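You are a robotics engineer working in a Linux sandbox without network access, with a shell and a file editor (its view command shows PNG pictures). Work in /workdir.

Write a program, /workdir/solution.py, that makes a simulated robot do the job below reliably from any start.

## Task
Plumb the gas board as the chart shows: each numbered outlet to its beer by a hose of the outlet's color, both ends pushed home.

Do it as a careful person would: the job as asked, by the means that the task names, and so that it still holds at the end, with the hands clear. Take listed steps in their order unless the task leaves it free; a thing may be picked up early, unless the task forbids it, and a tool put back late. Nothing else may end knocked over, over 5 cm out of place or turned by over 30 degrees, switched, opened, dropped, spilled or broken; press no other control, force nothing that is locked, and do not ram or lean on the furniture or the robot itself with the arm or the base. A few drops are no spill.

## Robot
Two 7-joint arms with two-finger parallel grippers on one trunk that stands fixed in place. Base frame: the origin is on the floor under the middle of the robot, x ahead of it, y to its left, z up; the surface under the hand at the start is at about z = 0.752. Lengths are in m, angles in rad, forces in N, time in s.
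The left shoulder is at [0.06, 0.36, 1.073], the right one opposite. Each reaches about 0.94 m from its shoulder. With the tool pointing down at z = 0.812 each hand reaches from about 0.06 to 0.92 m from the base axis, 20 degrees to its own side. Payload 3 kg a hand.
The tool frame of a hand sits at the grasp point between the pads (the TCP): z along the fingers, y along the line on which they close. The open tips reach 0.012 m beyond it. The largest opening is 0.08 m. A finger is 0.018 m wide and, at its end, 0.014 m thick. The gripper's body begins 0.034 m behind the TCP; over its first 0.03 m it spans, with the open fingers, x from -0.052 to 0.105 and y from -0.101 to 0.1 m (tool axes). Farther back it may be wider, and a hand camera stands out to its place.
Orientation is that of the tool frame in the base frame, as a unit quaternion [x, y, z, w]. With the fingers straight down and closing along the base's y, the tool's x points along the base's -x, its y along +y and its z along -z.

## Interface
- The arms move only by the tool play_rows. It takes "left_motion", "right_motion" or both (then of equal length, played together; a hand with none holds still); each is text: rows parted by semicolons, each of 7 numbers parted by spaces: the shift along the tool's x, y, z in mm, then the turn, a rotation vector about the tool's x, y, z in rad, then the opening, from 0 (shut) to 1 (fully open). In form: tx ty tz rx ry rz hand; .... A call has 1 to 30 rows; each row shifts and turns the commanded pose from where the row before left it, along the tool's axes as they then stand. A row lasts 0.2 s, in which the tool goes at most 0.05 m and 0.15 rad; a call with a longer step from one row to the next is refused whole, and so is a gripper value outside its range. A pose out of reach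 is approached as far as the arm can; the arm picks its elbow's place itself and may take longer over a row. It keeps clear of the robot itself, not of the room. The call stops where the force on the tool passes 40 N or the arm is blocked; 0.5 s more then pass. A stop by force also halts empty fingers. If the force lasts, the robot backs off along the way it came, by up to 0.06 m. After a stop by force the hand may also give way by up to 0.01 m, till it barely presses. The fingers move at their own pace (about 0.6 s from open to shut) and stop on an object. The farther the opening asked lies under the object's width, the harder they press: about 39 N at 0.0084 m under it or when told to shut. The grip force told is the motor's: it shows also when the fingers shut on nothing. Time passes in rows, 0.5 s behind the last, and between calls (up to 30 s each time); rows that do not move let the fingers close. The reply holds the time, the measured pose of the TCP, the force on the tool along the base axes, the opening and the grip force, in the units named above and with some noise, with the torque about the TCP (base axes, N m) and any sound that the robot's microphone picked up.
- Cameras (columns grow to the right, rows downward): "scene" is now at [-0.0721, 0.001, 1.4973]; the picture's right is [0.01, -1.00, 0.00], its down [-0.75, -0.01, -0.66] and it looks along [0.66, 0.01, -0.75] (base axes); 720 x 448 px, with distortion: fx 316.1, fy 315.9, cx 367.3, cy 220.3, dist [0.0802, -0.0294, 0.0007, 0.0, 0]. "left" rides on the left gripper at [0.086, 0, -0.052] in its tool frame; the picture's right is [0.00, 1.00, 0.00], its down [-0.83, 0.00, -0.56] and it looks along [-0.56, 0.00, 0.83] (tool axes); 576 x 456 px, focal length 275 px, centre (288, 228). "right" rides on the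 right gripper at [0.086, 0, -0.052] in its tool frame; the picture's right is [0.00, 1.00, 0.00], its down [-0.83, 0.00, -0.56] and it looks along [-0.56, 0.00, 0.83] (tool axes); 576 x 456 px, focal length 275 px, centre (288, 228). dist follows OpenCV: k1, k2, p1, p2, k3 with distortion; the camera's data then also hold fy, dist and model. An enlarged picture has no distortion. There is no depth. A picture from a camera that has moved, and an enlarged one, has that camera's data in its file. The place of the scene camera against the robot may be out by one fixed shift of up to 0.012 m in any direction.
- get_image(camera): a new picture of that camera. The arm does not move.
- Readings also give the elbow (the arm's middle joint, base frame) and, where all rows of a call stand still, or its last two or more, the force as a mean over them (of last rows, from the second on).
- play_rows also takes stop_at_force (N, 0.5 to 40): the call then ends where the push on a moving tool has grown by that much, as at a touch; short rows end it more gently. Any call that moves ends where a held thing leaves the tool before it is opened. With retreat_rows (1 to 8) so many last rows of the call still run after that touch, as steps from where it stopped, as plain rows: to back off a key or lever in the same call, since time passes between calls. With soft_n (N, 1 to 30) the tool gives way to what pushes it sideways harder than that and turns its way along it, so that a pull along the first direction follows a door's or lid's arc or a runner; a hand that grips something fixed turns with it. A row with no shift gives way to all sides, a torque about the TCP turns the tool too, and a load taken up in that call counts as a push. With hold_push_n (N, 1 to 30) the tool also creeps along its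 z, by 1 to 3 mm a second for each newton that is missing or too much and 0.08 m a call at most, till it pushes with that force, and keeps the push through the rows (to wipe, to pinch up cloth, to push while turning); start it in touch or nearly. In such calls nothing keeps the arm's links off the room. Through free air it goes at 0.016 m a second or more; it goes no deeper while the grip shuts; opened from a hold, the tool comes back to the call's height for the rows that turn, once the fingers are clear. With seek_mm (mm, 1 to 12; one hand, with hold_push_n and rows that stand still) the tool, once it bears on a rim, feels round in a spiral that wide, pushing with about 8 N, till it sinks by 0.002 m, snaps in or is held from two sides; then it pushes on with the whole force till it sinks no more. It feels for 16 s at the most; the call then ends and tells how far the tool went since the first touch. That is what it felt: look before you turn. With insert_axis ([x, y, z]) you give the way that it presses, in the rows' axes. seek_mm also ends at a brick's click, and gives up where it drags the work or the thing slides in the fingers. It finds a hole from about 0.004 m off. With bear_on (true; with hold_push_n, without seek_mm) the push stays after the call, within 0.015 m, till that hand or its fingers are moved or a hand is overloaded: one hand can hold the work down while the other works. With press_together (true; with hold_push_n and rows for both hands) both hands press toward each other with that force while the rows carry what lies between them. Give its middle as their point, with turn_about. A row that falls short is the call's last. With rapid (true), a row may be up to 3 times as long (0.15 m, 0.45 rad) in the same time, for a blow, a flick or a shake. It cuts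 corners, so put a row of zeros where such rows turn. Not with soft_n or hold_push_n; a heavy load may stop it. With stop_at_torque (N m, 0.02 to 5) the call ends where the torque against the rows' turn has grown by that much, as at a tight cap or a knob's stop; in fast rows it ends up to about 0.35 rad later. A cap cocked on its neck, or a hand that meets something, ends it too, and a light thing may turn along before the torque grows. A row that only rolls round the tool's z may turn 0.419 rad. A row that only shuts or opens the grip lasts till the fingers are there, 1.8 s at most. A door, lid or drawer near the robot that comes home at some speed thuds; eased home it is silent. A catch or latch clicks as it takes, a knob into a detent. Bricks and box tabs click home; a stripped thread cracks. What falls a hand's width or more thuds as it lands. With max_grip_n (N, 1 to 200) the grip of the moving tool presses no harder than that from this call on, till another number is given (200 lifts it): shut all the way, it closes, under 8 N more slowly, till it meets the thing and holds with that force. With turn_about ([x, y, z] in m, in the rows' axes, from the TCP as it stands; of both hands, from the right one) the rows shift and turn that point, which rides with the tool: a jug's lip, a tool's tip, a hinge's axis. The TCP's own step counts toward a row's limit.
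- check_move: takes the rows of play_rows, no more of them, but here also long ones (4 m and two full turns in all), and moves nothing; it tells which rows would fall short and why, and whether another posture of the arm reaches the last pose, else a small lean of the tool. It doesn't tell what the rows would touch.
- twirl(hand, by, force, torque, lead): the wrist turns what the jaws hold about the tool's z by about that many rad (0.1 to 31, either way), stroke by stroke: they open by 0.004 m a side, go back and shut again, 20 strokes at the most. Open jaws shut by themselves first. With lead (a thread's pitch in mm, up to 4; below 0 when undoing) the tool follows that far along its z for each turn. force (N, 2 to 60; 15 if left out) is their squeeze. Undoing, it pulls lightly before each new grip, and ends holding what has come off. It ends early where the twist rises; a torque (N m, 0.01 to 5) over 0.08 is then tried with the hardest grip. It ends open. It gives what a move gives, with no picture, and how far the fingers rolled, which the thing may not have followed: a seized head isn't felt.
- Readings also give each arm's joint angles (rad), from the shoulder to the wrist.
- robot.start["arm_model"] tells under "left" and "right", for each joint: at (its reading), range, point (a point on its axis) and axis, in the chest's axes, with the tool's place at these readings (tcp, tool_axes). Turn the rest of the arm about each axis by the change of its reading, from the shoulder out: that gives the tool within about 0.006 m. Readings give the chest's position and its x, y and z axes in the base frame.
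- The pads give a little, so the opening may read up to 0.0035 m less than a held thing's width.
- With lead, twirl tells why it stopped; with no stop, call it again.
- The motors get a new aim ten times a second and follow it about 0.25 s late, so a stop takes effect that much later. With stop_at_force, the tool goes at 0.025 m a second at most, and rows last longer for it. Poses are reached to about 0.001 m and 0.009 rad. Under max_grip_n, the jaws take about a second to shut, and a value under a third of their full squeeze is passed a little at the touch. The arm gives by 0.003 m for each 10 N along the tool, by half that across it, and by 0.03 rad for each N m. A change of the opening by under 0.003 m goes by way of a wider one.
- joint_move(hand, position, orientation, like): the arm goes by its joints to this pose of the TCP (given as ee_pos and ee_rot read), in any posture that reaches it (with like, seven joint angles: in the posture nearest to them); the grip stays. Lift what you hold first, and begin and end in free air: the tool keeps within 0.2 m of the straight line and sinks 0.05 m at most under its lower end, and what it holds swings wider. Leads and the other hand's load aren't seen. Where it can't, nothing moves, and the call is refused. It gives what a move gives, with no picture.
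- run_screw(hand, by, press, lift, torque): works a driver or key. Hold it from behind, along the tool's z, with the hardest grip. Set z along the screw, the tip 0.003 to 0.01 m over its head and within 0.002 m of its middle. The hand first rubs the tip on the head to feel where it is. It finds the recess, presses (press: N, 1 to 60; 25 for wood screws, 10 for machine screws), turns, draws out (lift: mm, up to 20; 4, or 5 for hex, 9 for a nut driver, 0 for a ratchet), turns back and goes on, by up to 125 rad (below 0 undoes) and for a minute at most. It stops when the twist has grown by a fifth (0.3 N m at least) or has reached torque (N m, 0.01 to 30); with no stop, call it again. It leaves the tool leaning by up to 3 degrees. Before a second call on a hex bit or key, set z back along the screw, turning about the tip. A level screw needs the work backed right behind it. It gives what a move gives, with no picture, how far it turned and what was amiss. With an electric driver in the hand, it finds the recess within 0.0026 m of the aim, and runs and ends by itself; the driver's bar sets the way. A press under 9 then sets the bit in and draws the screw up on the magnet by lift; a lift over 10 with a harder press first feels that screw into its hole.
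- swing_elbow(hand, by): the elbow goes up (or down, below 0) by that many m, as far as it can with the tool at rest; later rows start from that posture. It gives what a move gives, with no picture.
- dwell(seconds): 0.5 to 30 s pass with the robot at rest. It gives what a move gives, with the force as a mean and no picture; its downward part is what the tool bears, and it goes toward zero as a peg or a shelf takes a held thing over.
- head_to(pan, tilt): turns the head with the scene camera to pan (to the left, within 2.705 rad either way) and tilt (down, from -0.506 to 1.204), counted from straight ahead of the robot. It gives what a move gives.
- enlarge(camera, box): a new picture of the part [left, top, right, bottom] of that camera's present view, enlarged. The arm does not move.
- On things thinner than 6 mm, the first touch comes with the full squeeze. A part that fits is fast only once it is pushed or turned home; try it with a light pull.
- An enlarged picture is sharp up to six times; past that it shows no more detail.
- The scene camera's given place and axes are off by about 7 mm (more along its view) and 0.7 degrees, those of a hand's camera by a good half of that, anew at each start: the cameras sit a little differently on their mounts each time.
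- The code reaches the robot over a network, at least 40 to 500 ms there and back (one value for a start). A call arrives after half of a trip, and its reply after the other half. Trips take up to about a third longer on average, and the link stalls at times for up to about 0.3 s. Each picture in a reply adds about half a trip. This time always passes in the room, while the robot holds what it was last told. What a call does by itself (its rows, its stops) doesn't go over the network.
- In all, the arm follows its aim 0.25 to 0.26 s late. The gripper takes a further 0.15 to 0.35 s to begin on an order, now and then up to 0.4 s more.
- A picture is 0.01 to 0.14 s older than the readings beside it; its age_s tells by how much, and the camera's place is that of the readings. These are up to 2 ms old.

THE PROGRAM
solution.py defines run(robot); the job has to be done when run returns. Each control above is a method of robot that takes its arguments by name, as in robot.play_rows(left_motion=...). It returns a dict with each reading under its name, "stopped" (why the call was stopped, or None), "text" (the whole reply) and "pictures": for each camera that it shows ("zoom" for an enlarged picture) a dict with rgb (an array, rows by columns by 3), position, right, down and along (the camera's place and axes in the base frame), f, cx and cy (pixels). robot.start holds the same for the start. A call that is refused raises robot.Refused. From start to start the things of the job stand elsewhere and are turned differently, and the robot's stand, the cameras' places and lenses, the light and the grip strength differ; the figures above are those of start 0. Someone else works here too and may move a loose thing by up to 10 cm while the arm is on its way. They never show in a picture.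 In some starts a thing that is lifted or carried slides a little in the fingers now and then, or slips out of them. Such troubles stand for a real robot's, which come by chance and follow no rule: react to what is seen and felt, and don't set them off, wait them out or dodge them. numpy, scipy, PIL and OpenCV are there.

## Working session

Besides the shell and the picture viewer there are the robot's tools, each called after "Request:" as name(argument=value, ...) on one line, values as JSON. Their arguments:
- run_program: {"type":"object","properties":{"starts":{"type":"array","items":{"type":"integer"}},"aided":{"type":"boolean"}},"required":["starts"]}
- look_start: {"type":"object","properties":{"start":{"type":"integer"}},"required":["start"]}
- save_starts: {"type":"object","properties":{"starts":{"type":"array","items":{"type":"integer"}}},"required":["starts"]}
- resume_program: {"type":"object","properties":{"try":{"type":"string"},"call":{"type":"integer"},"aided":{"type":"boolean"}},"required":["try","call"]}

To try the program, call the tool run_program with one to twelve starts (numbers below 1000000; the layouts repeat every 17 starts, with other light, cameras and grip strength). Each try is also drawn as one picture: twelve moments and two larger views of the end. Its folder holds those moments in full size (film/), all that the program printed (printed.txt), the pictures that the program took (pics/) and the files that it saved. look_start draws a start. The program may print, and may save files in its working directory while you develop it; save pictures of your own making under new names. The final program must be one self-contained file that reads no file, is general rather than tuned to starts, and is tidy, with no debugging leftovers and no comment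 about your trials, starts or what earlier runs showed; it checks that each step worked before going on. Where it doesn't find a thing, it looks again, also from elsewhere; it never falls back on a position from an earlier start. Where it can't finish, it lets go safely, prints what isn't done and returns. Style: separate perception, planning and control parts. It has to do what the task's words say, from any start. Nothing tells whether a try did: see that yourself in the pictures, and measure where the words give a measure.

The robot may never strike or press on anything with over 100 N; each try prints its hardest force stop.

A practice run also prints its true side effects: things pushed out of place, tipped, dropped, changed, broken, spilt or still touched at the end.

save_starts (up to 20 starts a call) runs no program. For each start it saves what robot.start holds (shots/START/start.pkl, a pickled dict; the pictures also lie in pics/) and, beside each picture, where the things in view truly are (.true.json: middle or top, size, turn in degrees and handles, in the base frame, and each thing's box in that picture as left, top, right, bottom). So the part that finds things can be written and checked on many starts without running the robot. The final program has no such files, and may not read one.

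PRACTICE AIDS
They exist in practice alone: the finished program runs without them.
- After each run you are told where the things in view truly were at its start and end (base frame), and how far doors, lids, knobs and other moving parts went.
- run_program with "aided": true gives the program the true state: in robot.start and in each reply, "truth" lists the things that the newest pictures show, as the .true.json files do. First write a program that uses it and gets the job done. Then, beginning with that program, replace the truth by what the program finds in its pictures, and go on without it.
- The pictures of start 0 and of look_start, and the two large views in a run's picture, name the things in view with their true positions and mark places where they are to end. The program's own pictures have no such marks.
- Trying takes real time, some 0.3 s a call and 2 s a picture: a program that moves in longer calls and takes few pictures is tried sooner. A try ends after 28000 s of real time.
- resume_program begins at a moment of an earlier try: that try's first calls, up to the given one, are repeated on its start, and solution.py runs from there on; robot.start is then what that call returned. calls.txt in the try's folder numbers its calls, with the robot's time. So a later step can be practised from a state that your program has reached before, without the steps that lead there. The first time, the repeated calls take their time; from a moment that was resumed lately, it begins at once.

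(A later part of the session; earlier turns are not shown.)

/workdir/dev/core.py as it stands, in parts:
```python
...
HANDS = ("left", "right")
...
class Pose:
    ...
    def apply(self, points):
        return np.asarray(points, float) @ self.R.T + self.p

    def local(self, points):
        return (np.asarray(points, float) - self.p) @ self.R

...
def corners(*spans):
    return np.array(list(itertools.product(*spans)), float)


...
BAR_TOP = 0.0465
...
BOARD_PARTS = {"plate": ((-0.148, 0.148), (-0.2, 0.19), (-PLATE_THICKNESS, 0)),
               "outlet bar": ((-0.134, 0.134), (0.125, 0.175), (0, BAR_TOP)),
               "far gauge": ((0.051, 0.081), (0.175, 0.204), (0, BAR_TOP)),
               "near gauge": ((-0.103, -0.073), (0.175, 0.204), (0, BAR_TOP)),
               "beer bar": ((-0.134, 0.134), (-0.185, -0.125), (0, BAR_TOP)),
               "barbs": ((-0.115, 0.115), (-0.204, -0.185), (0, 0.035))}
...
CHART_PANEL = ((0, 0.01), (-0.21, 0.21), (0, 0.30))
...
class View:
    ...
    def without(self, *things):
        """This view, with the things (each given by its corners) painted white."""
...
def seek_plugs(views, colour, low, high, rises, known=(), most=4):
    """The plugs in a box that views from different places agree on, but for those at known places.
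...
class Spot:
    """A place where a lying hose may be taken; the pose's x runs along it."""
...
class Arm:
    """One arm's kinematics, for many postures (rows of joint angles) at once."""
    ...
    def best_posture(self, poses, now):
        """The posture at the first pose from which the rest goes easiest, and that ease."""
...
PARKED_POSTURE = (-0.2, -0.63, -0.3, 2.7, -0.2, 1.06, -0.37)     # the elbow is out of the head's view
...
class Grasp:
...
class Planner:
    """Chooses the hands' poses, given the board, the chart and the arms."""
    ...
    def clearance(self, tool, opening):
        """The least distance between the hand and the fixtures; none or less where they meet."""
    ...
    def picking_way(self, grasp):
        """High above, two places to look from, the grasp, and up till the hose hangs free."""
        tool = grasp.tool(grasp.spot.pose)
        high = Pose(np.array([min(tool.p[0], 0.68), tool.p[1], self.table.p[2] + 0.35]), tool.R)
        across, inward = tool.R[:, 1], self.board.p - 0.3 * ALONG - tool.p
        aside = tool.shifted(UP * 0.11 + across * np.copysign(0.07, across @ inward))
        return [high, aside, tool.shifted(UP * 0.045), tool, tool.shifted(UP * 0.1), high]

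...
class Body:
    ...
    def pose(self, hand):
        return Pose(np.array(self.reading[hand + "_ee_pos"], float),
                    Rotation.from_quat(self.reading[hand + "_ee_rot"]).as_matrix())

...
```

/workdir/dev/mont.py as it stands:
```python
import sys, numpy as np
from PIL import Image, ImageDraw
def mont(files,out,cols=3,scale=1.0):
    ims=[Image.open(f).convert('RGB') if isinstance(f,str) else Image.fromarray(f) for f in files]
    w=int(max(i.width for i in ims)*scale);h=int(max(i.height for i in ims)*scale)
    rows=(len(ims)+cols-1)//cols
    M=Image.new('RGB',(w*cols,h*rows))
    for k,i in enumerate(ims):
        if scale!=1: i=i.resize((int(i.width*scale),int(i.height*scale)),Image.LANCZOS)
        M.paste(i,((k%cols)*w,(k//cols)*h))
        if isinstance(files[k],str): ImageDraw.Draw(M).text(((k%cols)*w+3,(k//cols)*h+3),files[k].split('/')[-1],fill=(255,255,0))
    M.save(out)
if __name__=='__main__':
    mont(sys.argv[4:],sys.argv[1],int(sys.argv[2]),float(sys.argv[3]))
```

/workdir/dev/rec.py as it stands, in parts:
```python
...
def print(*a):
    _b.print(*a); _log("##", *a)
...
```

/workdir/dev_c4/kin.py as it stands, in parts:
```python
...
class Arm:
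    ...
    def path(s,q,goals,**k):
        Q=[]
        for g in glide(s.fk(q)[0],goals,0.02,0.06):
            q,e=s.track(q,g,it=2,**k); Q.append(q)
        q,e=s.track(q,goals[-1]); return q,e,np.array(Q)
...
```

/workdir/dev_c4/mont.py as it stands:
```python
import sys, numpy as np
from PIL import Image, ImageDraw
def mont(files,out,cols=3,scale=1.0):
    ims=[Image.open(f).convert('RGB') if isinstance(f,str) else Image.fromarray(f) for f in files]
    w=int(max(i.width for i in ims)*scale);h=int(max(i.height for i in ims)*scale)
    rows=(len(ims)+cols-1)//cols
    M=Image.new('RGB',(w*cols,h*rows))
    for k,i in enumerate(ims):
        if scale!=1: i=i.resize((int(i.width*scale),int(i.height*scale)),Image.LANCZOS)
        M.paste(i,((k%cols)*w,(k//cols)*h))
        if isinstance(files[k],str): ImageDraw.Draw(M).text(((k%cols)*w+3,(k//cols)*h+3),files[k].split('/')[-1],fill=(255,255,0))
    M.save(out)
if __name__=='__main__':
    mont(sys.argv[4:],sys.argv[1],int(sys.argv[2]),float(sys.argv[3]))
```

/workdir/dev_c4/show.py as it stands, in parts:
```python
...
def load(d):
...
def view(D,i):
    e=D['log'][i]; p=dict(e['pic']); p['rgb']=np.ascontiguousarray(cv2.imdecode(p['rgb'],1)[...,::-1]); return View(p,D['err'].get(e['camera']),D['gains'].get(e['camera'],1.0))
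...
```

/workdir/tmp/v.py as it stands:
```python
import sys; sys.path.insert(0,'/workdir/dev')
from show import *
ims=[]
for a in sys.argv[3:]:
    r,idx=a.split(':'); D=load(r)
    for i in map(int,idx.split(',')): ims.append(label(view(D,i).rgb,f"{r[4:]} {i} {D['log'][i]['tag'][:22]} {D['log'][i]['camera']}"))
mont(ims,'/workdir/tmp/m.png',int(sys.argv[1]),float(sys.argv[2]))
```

View /workdir/tmp/m.png

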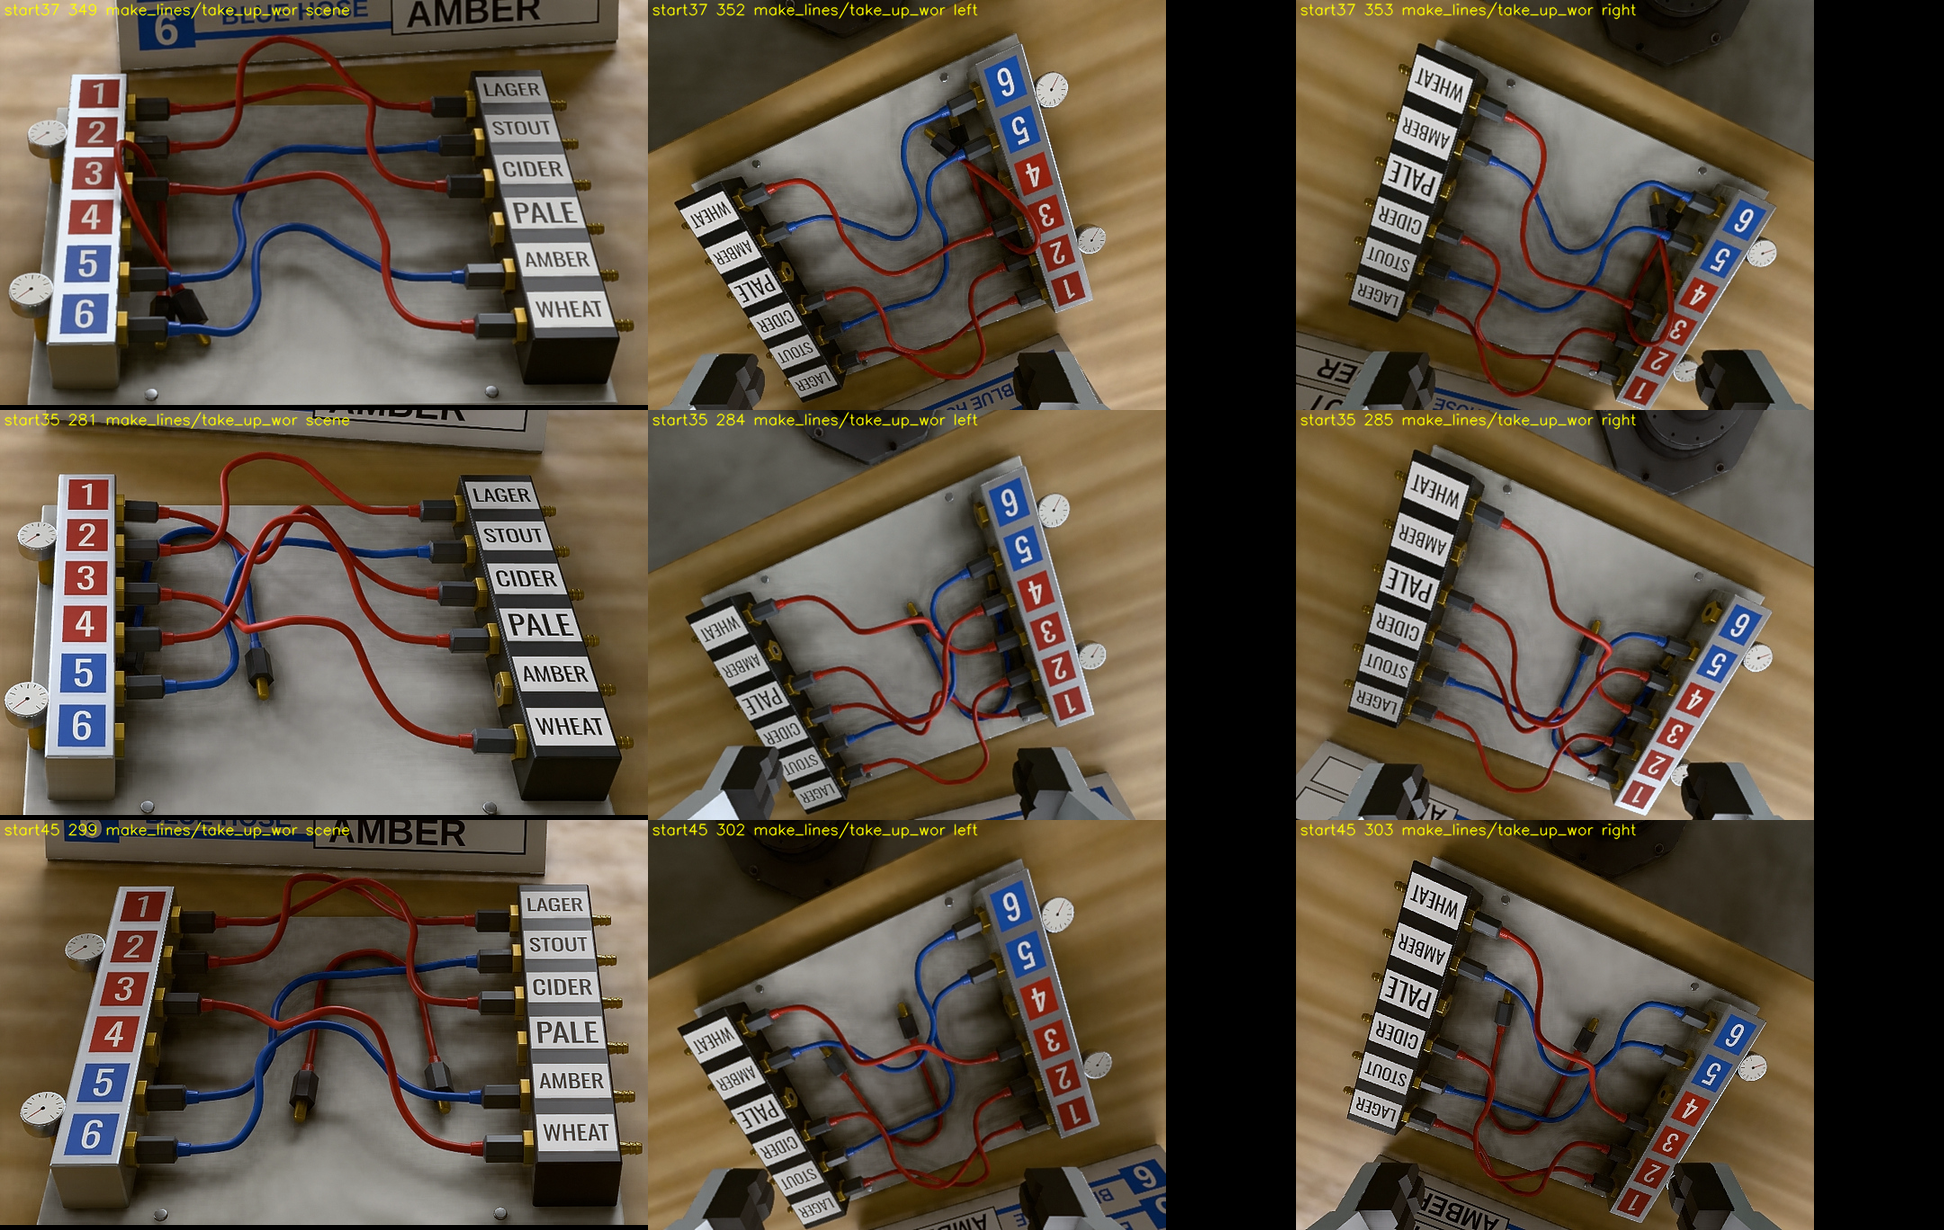

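```bash
cd /workdir; cat tmp/reach2.py | head -30; for r in 013_start45 013_start35 013_start37; do echo == $r; grep -n -E "FORCED|seek_plugs" runs/$r/log.txt | cut -c1-260 | head -40; done
```

```text
import sys; sys.path.insert(0,'/workdir/dev')
from show import *
from multiprocessing import Pool
S=pickle.load(open('/workdir/shots/0/start.pkl','rb'))
arms={h:Arm(S,h) for h in HANDS}
def case(a):
    tx,ty,tz,follow=a; out=[]
    for bx,by in ((0.59,-0.135),(0.68,-0.135),(0.59,0.08),(0.68,0.08)):
        board=Pose(np.array([bx,by,0.752]),np.eye(3)); chart=Pose(board.apply([0.25,0,-0.012]),turn(ACROSS*CHART_LEAN))
        P=Planner(arms,board,chart)
        for holder in HANDS:
            hand=other(holder); row=[]
            for socket in (0,5):
              line=Line(1,(socket,5-socket),'red')
              for pitch in (0.0,0.2,0.42):
                hold=frame_along(np.array([0.001,0,0.008 if pitch else 0]),np.array([np.cos(pitch),0,np.sin(pitch)]),-UP)
                top=Pose(np.array([tx,side_of(holder)*ty+follow*by,0.752+tz]),turn(UP*np.pi)); near=top.apply([-0.05,0,-0.185])
                entry=P.entry(holder,line,hold)
                e1=arms[holder].best_posture([f@hold.inverse() for f in (top,*P.hovering(entry),entry)],np.array(PARKED_POSTURE))[1]
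                row.append(e1)
              onward=P.waiting(hand,entry)+P.hovering(P.entry(hand,line,IDEAL_HOLD))[1:]
              row.append(arms[hand].best_posture(P.facing_way(hand,near)+[f@IDEAL_HOLD.inverse() for f in onward],np.array(PARKED_POSTURE))[1])
            out.append(row)
    return a,np.array(out)
if __name__=='__main__':
    with Pool(2) as p:
        for a,o in p.imap(case,[(0.56,0.07,0.43,0),(0.53,0.07,0.43,0),(0.56,0.07,0.41,0.0),(0.53,0.06,0.42,0.5)]):
            print(a); print(np.round(o,2),flush=True)
== 013_start45
58:## FORCED DROP left
74:       seek_plugs 1.4s ('blue', [])
75:       seek_plugs 1.7s ('red', [])
100:       seek_plugs 0.7s ('blue', [(0.94, array([0.622, 0.003, 0.995]), array([-0.46,  0.19, -0.87]))])
176:       seek_plugs 0.6s ('red', [(0.82, array([ 0.62 , -0.006,  1.   ]), array([-0.46,  0.13, -0.88]))])
188:## FORCED DROP right
207:       seek_plugs 0.8s ('red', [(0.75, array([0.627, 0.018, 0.994]), array([-0.3 , -0.23, -0.93]))])
282:       seek_plugs 0.8s ('blue', [(0.83, array([0.617, 0.009, 0.991]), array([-0.47, -0.17, -0.87]))])
313:## FORCED DROP right
344:       seek_plugs 0.8s ('blue', [(0.8, array([0.632, 0.018, 1.004]), array([-0.31, -0.2 , -0.93]))])
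420:## FORCED DROP left
442:       seek_plugs 4.4s ('red', [])
469:       seek_plugs 0.6s ('red', [(0.86, array([ 0.619, -0.003,  0.997]), array([-0.47,  0.15, -0.87]))])
553:       seek_plugs 2.1s ('red', [])
583:       seek_plugs 2.5s ('red', [])
613:       seek_plugs 2.0s ('red', [(0.77, array([0.577, 0.024, 0.781]), array([-0.99, -0.15, -0.06]))])
634:       seek_plugs 0.9s ('red', [(0.78, array([0.613, 0.115, 0.981]), array([-0.51,  0.24, -0.83]))])
667:## FORCED DROP right
702:       seek_plugs 0.9s ('red', [(0.79, array([0.632, 0.109, 1.003]), array([-0.38,  0.14, -0.91]))])
772:       seek_plugs 2.9s ('red', [(0.76, array([0.576, 0.   , 0.758]), array([-0.98, -0.14,  0.14]))])
804:       seek_plugs 1.9s ('red', [(0.73, array([0.577, 0.001, 0.761]), array([-0.99, -0.16, -0.02]))])
836:       seek_plugs 2.2s ('red', [])
868:       seek_plugs 3.0s ('red', [])
900:       seek_plugs 2.7s ('red', [(0.71, array([0.577, 0.   , 0.76 ]), array([-0.99, -0.15,  0.  ]))])
932:       seek_plugs 2.3s ('red', [])
964:       seek_plugs 4.3s ('red', [])
996:       seek_plugs 3.5s ('red', [(0.75, array([0.577, 0.   , 0.76 ]), array([-0.99, -0.15,  0.02]))])
1028:       seek_plugs 3.1s ('red', [])
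1060:       seek_plugs 2.9s ('red', [])
1092:       seek_plugs 4.2s ('red', [(0.78, array([0.577, 0.   , 0.759]), array([-0.99, -0.16,  0.05]))])
1124:       seek_plugs 2.0s ('red', [(0.77, array([0.577, 0.001, 0.762]), array([-0.99, -0.16, -0.04]))])
1156:       seek_plugs 2.3s ('red', [])
1188:       seek_plugs 2.6s ('red', [(0.78, array([0.578, 0.   , 0.759]), array([-0.99, -0.16, -0.  ]))])
1220:       seek_plugs 2.4s ('red', [])
1252:       seek_plugs 2.1s ('red', [])
1284:       seek_plugs 2.9s ('red', [(0.74, array([0.577, 0.   , 0.761]), array([-0.98, -0.17, -0.06]))])
1316:       seek_plugs 2.8s ('red', [])
1348:       seek_plugs 2.2s ('red', [])
1380:       seek_plugs 2.9s ('red', [(0.73, array([0.577, 0.   , 0.759]), array([-0.99, -0.17,  0.03]))])
1412:       seek_plugs 2.6s ('red', [])
== 013_start35
60:## FORCED DROP right
76:       seek_plugs 1.7s ('blue', [(0.87, array([ 0.578, -0.039,  0.758]), array([-0.89,  0.45,  0.02])), (0.86, array([ 0.587, -0.015,  0.76 ]), array([-1.  ,  0.06, -0.06]))])
77:       seek_plugs 1.0s ('red', [])
104:       seek_plugs 1.0s ('red', [(0.89, array([0.618, 0.117, 0.999]), array([-0.49,  0.12, -0.87]))])
176:       seek_plugs 0.9s ('blue', [(0.92, array([0.616, 0.002, 0.999]), array([-0.47, -0.16, -0.87]))])
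188:## FORCED DROP left
207:       seek_plugs 0.9s ('blue', [(0.89, array([ 0.631, -0.029,  1.009]), array([-0.35,  0.22, -0.91]))])
295:       seek_plugs 0.4s ('red', [(0.88, array([ 0.619, -0.007,  0.998]), array([-0.47,  0.14, -0.87]))])
322:## FORCED DROP left
352:       seek_plugs 0.9s ('red', [(0.89, array([ 0.635, -0.014,  1.003]), array([-0.34,  0.2 , -0.92]))])
428:## FORCED DROP right
450:       seek_plugs 2.5s ('blue', [(0.77, array([ 0.587, -0.009,  0.758]), array([-1.  ,  0.09, -0.02]))])
451:       seek_plugs 1.3s ('red', [(0.77, array([ 0.576, -0.092,  0.763]), array([-0.97, -0.06, -0.22]))])
472:       seek_plugs 1.0s ('red', [(0.87, array([0.626, 0.119, 0.99 ]), array([-0.45,  0.27, -0.85]))])
551:       seek_plugs 0.9s ('red', [(0.86, array([0.617, 0.005, 0.997]), array([-0.48, -0.18, -0.86]))])
578:## FORCED DROP right
613:       seek_plugs 0.9s ('red', [(0.72, array([0.637, 0.025, 1.004]), array([-0.31, -0.21, -0.93]))])
675:       seek_plugs 2.0s ('blue', [])
707:       seek_plugs 2.1s ('blue', [(0.67, array([ 0.589, -0.01 ,  0.761]), array([-0.99,  0.14, -0.06]))])
739:       seek_plugs 5.0s ('blue', [(0.63, array([ 0.589, -0.011,  0.764]), array([-0.99,  0.11, -0.08]))])
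771:       seek_plugs 3.7s ('blue', [(0.59, array([ 0.588, -0.01 ,  0.759]), array([-0.99,  0.1 ,  0.06]))])
803:       seek_plugs 2.1s ('blue', [])
835:       seek_plugs 2.6s ('blue', [(0.64, array([ 0.589, -0.011,  0.765]), array([-0.99,  0.13, -0.08]))])
867:       seek_plugs 2.0s ('blue', [(0.64, array([ 0.588, -0.01 ,  0.759]), array([-0.99,  0.14,  0.06]))])
899:       seek_plugs 2.7s ('blue', [(0.6, array([ 0.588, -0.01 ,  0.76 ]), array([-0.99,  0.14, -0.06]))])
931:       seek_plugs 2.6s ('blue', [(0.62, array([ 0.588, -0.011,  0.765]), array([-1.  ,  0.09, -0.05]))])
963:       seek_plugs 2.1s ('blue', [(0.6, array([ 0.588, -0.009,  0.758]), array([-0.99,  0.11,  0.  ]))])
995:       seek_plugs 2.1s ('blue', [(0.64, array([ 0.589, -0.01 ,  0.76 ]), array([-0.99,  0.14, -0.05]))])
1027:       seek_plugs 2.8s ('blue', [(0.62, array([ 0.589, -0.011,  0.764]), array([-0.99,  0.13, -0.08]))])
1059:       seek_plugs 2.0s ('blue', [(0.63, array([ 0.588, -0.009,  0.76 ]), array([-0.99,  0.1 , -0.02]))])
1091:       seek_plugs 4.8s ('blue', [(0.66, array([ 0.589, -0.01 ,  0.76 ]), array([-0.99,  0.13, -0.04]))])
1123:       seek_plugs 5.0s ('blue', [])
1155:       seek_plugs 2.6s ('blue', [(0.61, array([ 0.588, -0.009,  0.759]), array([-0.99,  0.12, -0.02]))])
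1187:       seek_plugs 2.4s ('blue', [(0.59, array([ 0.589, -0.01 ,  0.763]), array([-0.99,  0.1 , -0.06]))])
1219:       seek_plugs 2.5s ('blue', [(0.61, array([ 0.589, -0.011,  0.764]), array([-0.99,  0.12, -0.08]))])
1251:       seek_plugs 1.7s ('blue', [(0.62, array([ 0.588, -0.01 ,  0.76 ]), array([-0.99,  0.13,  0.01]))])
1283:       seek_plugs 1.9s ('blue', [(0.6, array([ 0.588, -0.011,  0.763]), array([-0.99,  0.11, -0.04]))])
1315:       seek_plugs 2.0s ('blue', [(0.65, array([ 0.589, -0.01 ,  0.762]), array([-0.99,  0.11, -0.07]))])
1347:       seek_plugs 2.3s ('blue', [(0.6, array([ 0.588, -0.01 ,  0.761]), array([-0.99,  0.1 ,  0.05]))])
1379:       seek_plugs 2.2s ('blue', [(0.65, array([ 0.588, -0.01 ,  0.761]), array([-0.99,  0.1 , -0.05]))])
== 013_start37
58:## FORCED DROP left
74:       seek_plugs 1.5s ('red', [])
75:       seek_plugs 0.9s ('blue', [])
102:       seek_plugs 0.9s ('blue', [(0.89, array([0.618, 0.008, 0.996]), array([-0.47, -0.15, -0.87]))])
176:       seek_plugs 0.9s ('red', [(0.82, array([ 0.62 , -0.113,  0.994]), array([-0.49, -0.11, -0.86]))])
189:## FORCED DROP right
208:       seek_plugs 0.9s ('red', [(0.62, array([ 0.624, -0.002,  1.016]), array([-0.41, -0.06, -0.91]))])
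286:       seek_plugs 0.6s ('blue', [(0.94, array([ 0.62 , -0.012,  1.005]), array([-0.56,  0.09, -0.82]))])
317:## FORCED DROP left
347:       seek_plugs 0.6s ('blue', [(0.96, array([ 0.631, -0.015,  1.009]), array([-0.43,  0.13, -0.89]))])
430:## FORCED DROP right
452:       seek_plugs 2.1s ('red', [(0.6, array([0.709, 0.058, 0.791]), array([ 0.89, -0.44, -0.13]))])
478:       seek_plugs 0.9s ('red', [(0.78, array([0.621, 0.006, 1.007]), array([-0.46, -0.1 , -0.88]))])
543:       seek_plugs 0.5s ('red', [(0.86, array([ 0.623, -0.016,  0.991]), array([-0.23,  0.3 , -0.93]))])
608:       seek_plugs 1.9s ('red', [])
638:       seek_plugs 2.5s ('red', [])
668:       seek_plugs 4.1s ('red', [])
698:       seek_plugs 2.1s ('red', [])
728:       seek_plugs 2.5s ('red', [])
758:       seek_plugs 2.7s ('red', [])
788:       seek_plugs 3.2s ('red', [])
818:       seek_plugs 3.1s ('red', [])
848:       seek_plugs 2.8s ('red', [(0.84, array([ 0.57 , -0.035,  0.78 ]), array([-0.98, -0.19,  0.06]))])
869:       seek_plugs 1.0s ('red', [(0.8, array([0.617, 0.017, 0.995]), array([-0.44, -0.07, -0.9 ]))])
898:## FORCED DROP right
933:       seek_plugs 0.8s ('red', [(0.78, array([0.638, 0.031, 1.002]), array([-0.22, -0.08, -0.97]))])
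1001:       seek_plugs 3.3s ('red', [])
1033:       seek_plugs 2.7s ('red', [])
1065:       seek_plugs 2.1s ('red', [])
1097:       seek_plugs 3.0s ('red', [])
1129:       seek_plugs 3.4s ('red', [])
1161:       seek_plugs 2.4s ('red', [])
1193:       seek_plugs 3.3s ('red', [])
1225:       seek_plugs 3.0s ('red', [])
1257:       seek_plugs 3.0s ('red', [])
1289:       seek_plugs 2.5s ('red', [])
1321:       seek_plugs 3.2s ('red', [])
1353:       seek_plugs 2.6s ('red', [])
1385:       seek_plugs 2.6s ('red', [])
1417:       seek_plugs 2.9s ('red', [])
```

```bash
cd /workdir; for r in 013_start45 013_start35 013_start37; do echo == $r; sed -n 58,78p runs/$r/log.txt | cut -c1-170 | grep -E "picture|seek"; done
```

```text
== 013_start45
  57         make_lines/take_up_work/check_sockets/look_at_board/look_closely/look picture 22 scene
  59         make_lines/take_up_work/fetch_hose/find_grasp/search_board/look_down/look_from/look picture 23 left
  62         make_lines/take_up_work/fetch_hose/find_grasp/search_board/look_down/look_from/look picture 24 right
       seek_plugs 1.4s ('blue', [])
       seek_plugs 1.7s ('red', [])
  64         make_lines/take_up_work/fetch_hose/find_grasp/search_from_head/look_closely/look picture 25 scene
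  65         make_lines/take_up_work/fetch_hose/find_grasp/search_from_head/look_closely/look picture 26 scene
== 013_start35
  52         make_lines/take_free_plug/look_from/look picture 21 left
  59         make_lines/take_up_work/check_sockets/look_at_board/look_closely/look picture 22 scene
  61         make_lines/take_up_work/fetch_hose/find_grasp/search_board/look_down/look_from/look picture 23 left
  64         make_lines/take_up_work/fetch_hose/find_grasp/search_board/look_down/look_from/look picture 24 right
       seek_plugs 1.7s ('blue', [(0.87, array([ 0.578, -0.039,  0.758]), array([-0.89,  0.45,  0.02])), (0.86, array([ 0.587, -0.015,  0.76 ]), array([-1.  ,  0.06, -0.06
       seek_plugs 1.0s ('red', [])
  66         make_lines/take_up_work/fetch_hose/find_grasp/search_from_head/look_closely/look picture 25 scene
== 013_start37
  57         make_lines/take_up_work/check_sockets/look_at_board/look_closely/look picture 22 scene
  59         make_lines/take_up_work/fetch_hose/find_grasp/search_board/look_down/look_from/look picture 23 left
  62         make_lines/take_up_work/fetch_hose/find_grasp/search_board/look_down/look_from/look picture 24 right
       seek_plugs 1.5s ('red', [])
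       seek_plugs 0.9s ('blue', [])
  64         make_lines/take_up_work/fetch_hose/find_grasp/search_from_head/look_closely/look picture 25 scene
  65         make_lines/take_up_work/fetch_hose/find_grasp/search_from_head/look_closely/look picture 26 scene
```

```bash
cd /workdir; python3 tmp/v.py 3 0.9 013_start37:22,23,24 013_start35:22,23,24 013_start45:22,23,24
```

```text
(no output)
```

View /workdir/tmp/m.png

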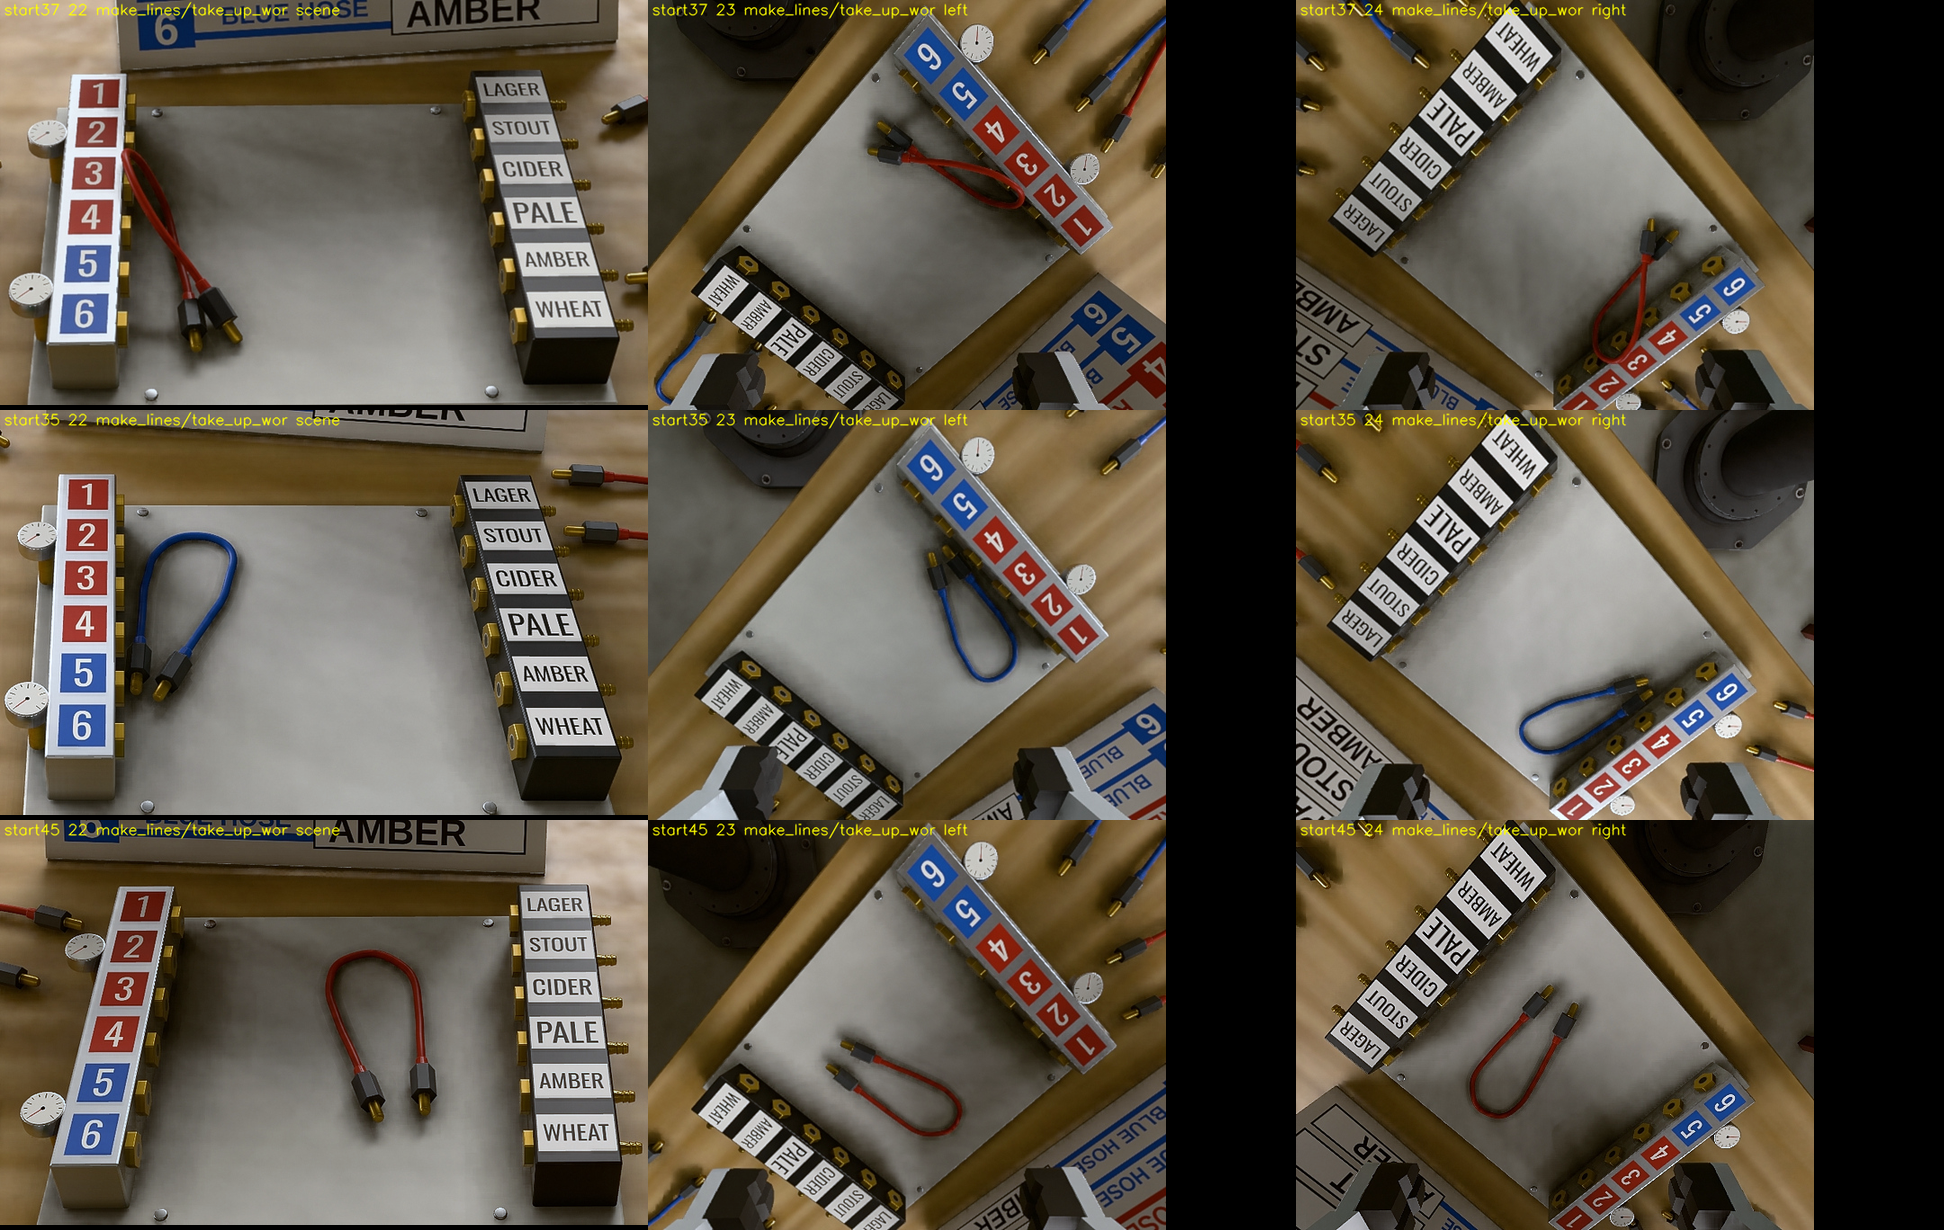

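```bash
cd /workdir; cat > tmp/drop1.py <<'E'
import sys; sys.path.insert(0,'/workdir/dev')
from show import *
import time
S=pickle.load(open('/workdir/shots/0/start.pkl','rb'))
arms={h:Arm(S,h) for h in HANDS}
for r,col in (('013_start45','red'),('013_start37','red'),('013_start35','blue')):
    D=load(r); B=D['board']; P=Planner(arms,B,D['chart'])
    low, high = B.apply([[-0.23, -0.25, -0.008], [0.2, 0.25, 0.07]])
    top=B.apply(corners(*BOARD_PARTS['outlet bar'][:2],(BAR_TOP,))); ch=D['chart'].apply(corners(*CHART_PANEL))
    for name,views in (('2 raw',[view(D,i) for i in (23,24)]),('2 masked',[view(D,i).without(top,ch) for i in (23,24)]),('3 masked',[view(D,i).without(top,ch) for i in (22,23,24)])):
        t=time.time(); pl=seek_plugs(views,col,low,high,(-0.66,0.7))
        print(r,name,round(time.time()-t,1),[(round(p.score,2),np.round(B.local(p.pose.p),3),np.round(p.pose.R[:,0],2)) for p in pl])
    for p in pl:
        for pitch in (0,0.2):
            g=Grasp(Spot(p.pose,col,True,True),'left',np.pi,pitch); way=P.picking_way(g)
            print('   ',pitch,[round(P.clearance(w,g.opening),4) for w in way[1:4]],[round(arms[h].best_posture(way,np.array(PARKED_POSTURE))[1],2) for h in HANDS])
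E
python3 tmp/drop1.py
```

```text
013_start45 2 raw 2.5 []
013_start45 2 masked 0.8 [(0.88, array([-0.041, -0.021,  0.009]), array([-0.95, -0.3 ,  0.06])), (0.8, array([-0.034, -0.059,  0.009]), array([-1.  , -0.05,  0.02]))]
013_start45 3 masked 1.0 [(0.85, array([-0.041, -0.021,  0.007]), array([-0.95, -0.31,  0.02])), (0.78, array([-0.034, -0.059,  0.008]), array([-1.  , -0.05, -0.  ]))]
    0 [np.float64(0.0821), np.float64(0.0459), np.float64(0.0011)] [np.float64(1.2), np.float64(1.01)]
    0.2 [np.float64(0.0825), np.float64(0.0442), np.float64(0.0028)] [np.float64(1.28), np.float64(1.02)]
    0 [np.float64(0.1081), np.float64(0.0366), np.float64(0.0006)] [np.float64(1.05), np.float64(1.05)]
    0.2 [np.float64(0.1024), np.float64(0.0369), np.float64(0.0)] [np.float64(1.1), np.float64(1.0)]
013_start37 2 raw 1.9 []
013_start37 2 masked 0.8 [(0.83, array([-0.077,  0.067,  0.013]), array([-0.76, -0.58, -0.3 ])), (0.78, array([-0.082,  0.084,  0.006]), array([-0.99, -0.12,  0.09]))]
013_start37 3 masked 0.9 [(0.8, array([-0.077,  0.067,  0.014]), array([-0.75, -0.55, -0.37]))]
    0 [np.float64(0.0706), np.float64(0.0298), np.float64(0.0059)] [np.float64(0.66), np.float64(1.23)]
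    0.2 [np.float64(0.0732), np.float64(0.0306), np.float64(0.007)] [np.float64(1.04), np.float64(1.3)]
013_start35 2 raw 1.4 [(0.85, array([-0.032,  0.092,  0.006]), array([-0.89,  0.45,  0.02])), (0.84, array([-0.023,  0.116,  0.009]), array([-1.  ,  0.05, -0.04]))]
013_start35 2 masked 0.8 [(0.86, array([-0.032,  0.091,  0.006]), array([-0.9 ,  0.44,  0.04])), (0.85, array([-0.023,  0.116,  0.01 ]), array([-1.  ,  0.06, -0.04]))]
013_start35 3 masked 1.3 [(0.84, array([-0.032,  0.091,  0.007]), array([-0.9 ,  0.44,  0.01])), (0.83, array([-0.023,  0.116,  0.007]), array([-1.  ,  0.08,  0.01]))]
    0 [np.float64(0.0946), np.float64(0.0048), np.float64(0.0)] [np.float64(1.02), np.float64(1.18)]
    0.2 [np.float64(0.0966), np.float64(0.0062), np.float64(0.0)] [np.float64(1.03), np.float64(1.27)]
    0 [np.float64(0.0828), np.float64(0.0011), np.float64(0.0)] [np.float64(1.09), np.float64(1.06)]
    0.2 [np.float64(0.0834), np.float64(0.0011), np.float64(0.0)] [np.float64(1.04), np.float64(1.12)]
```

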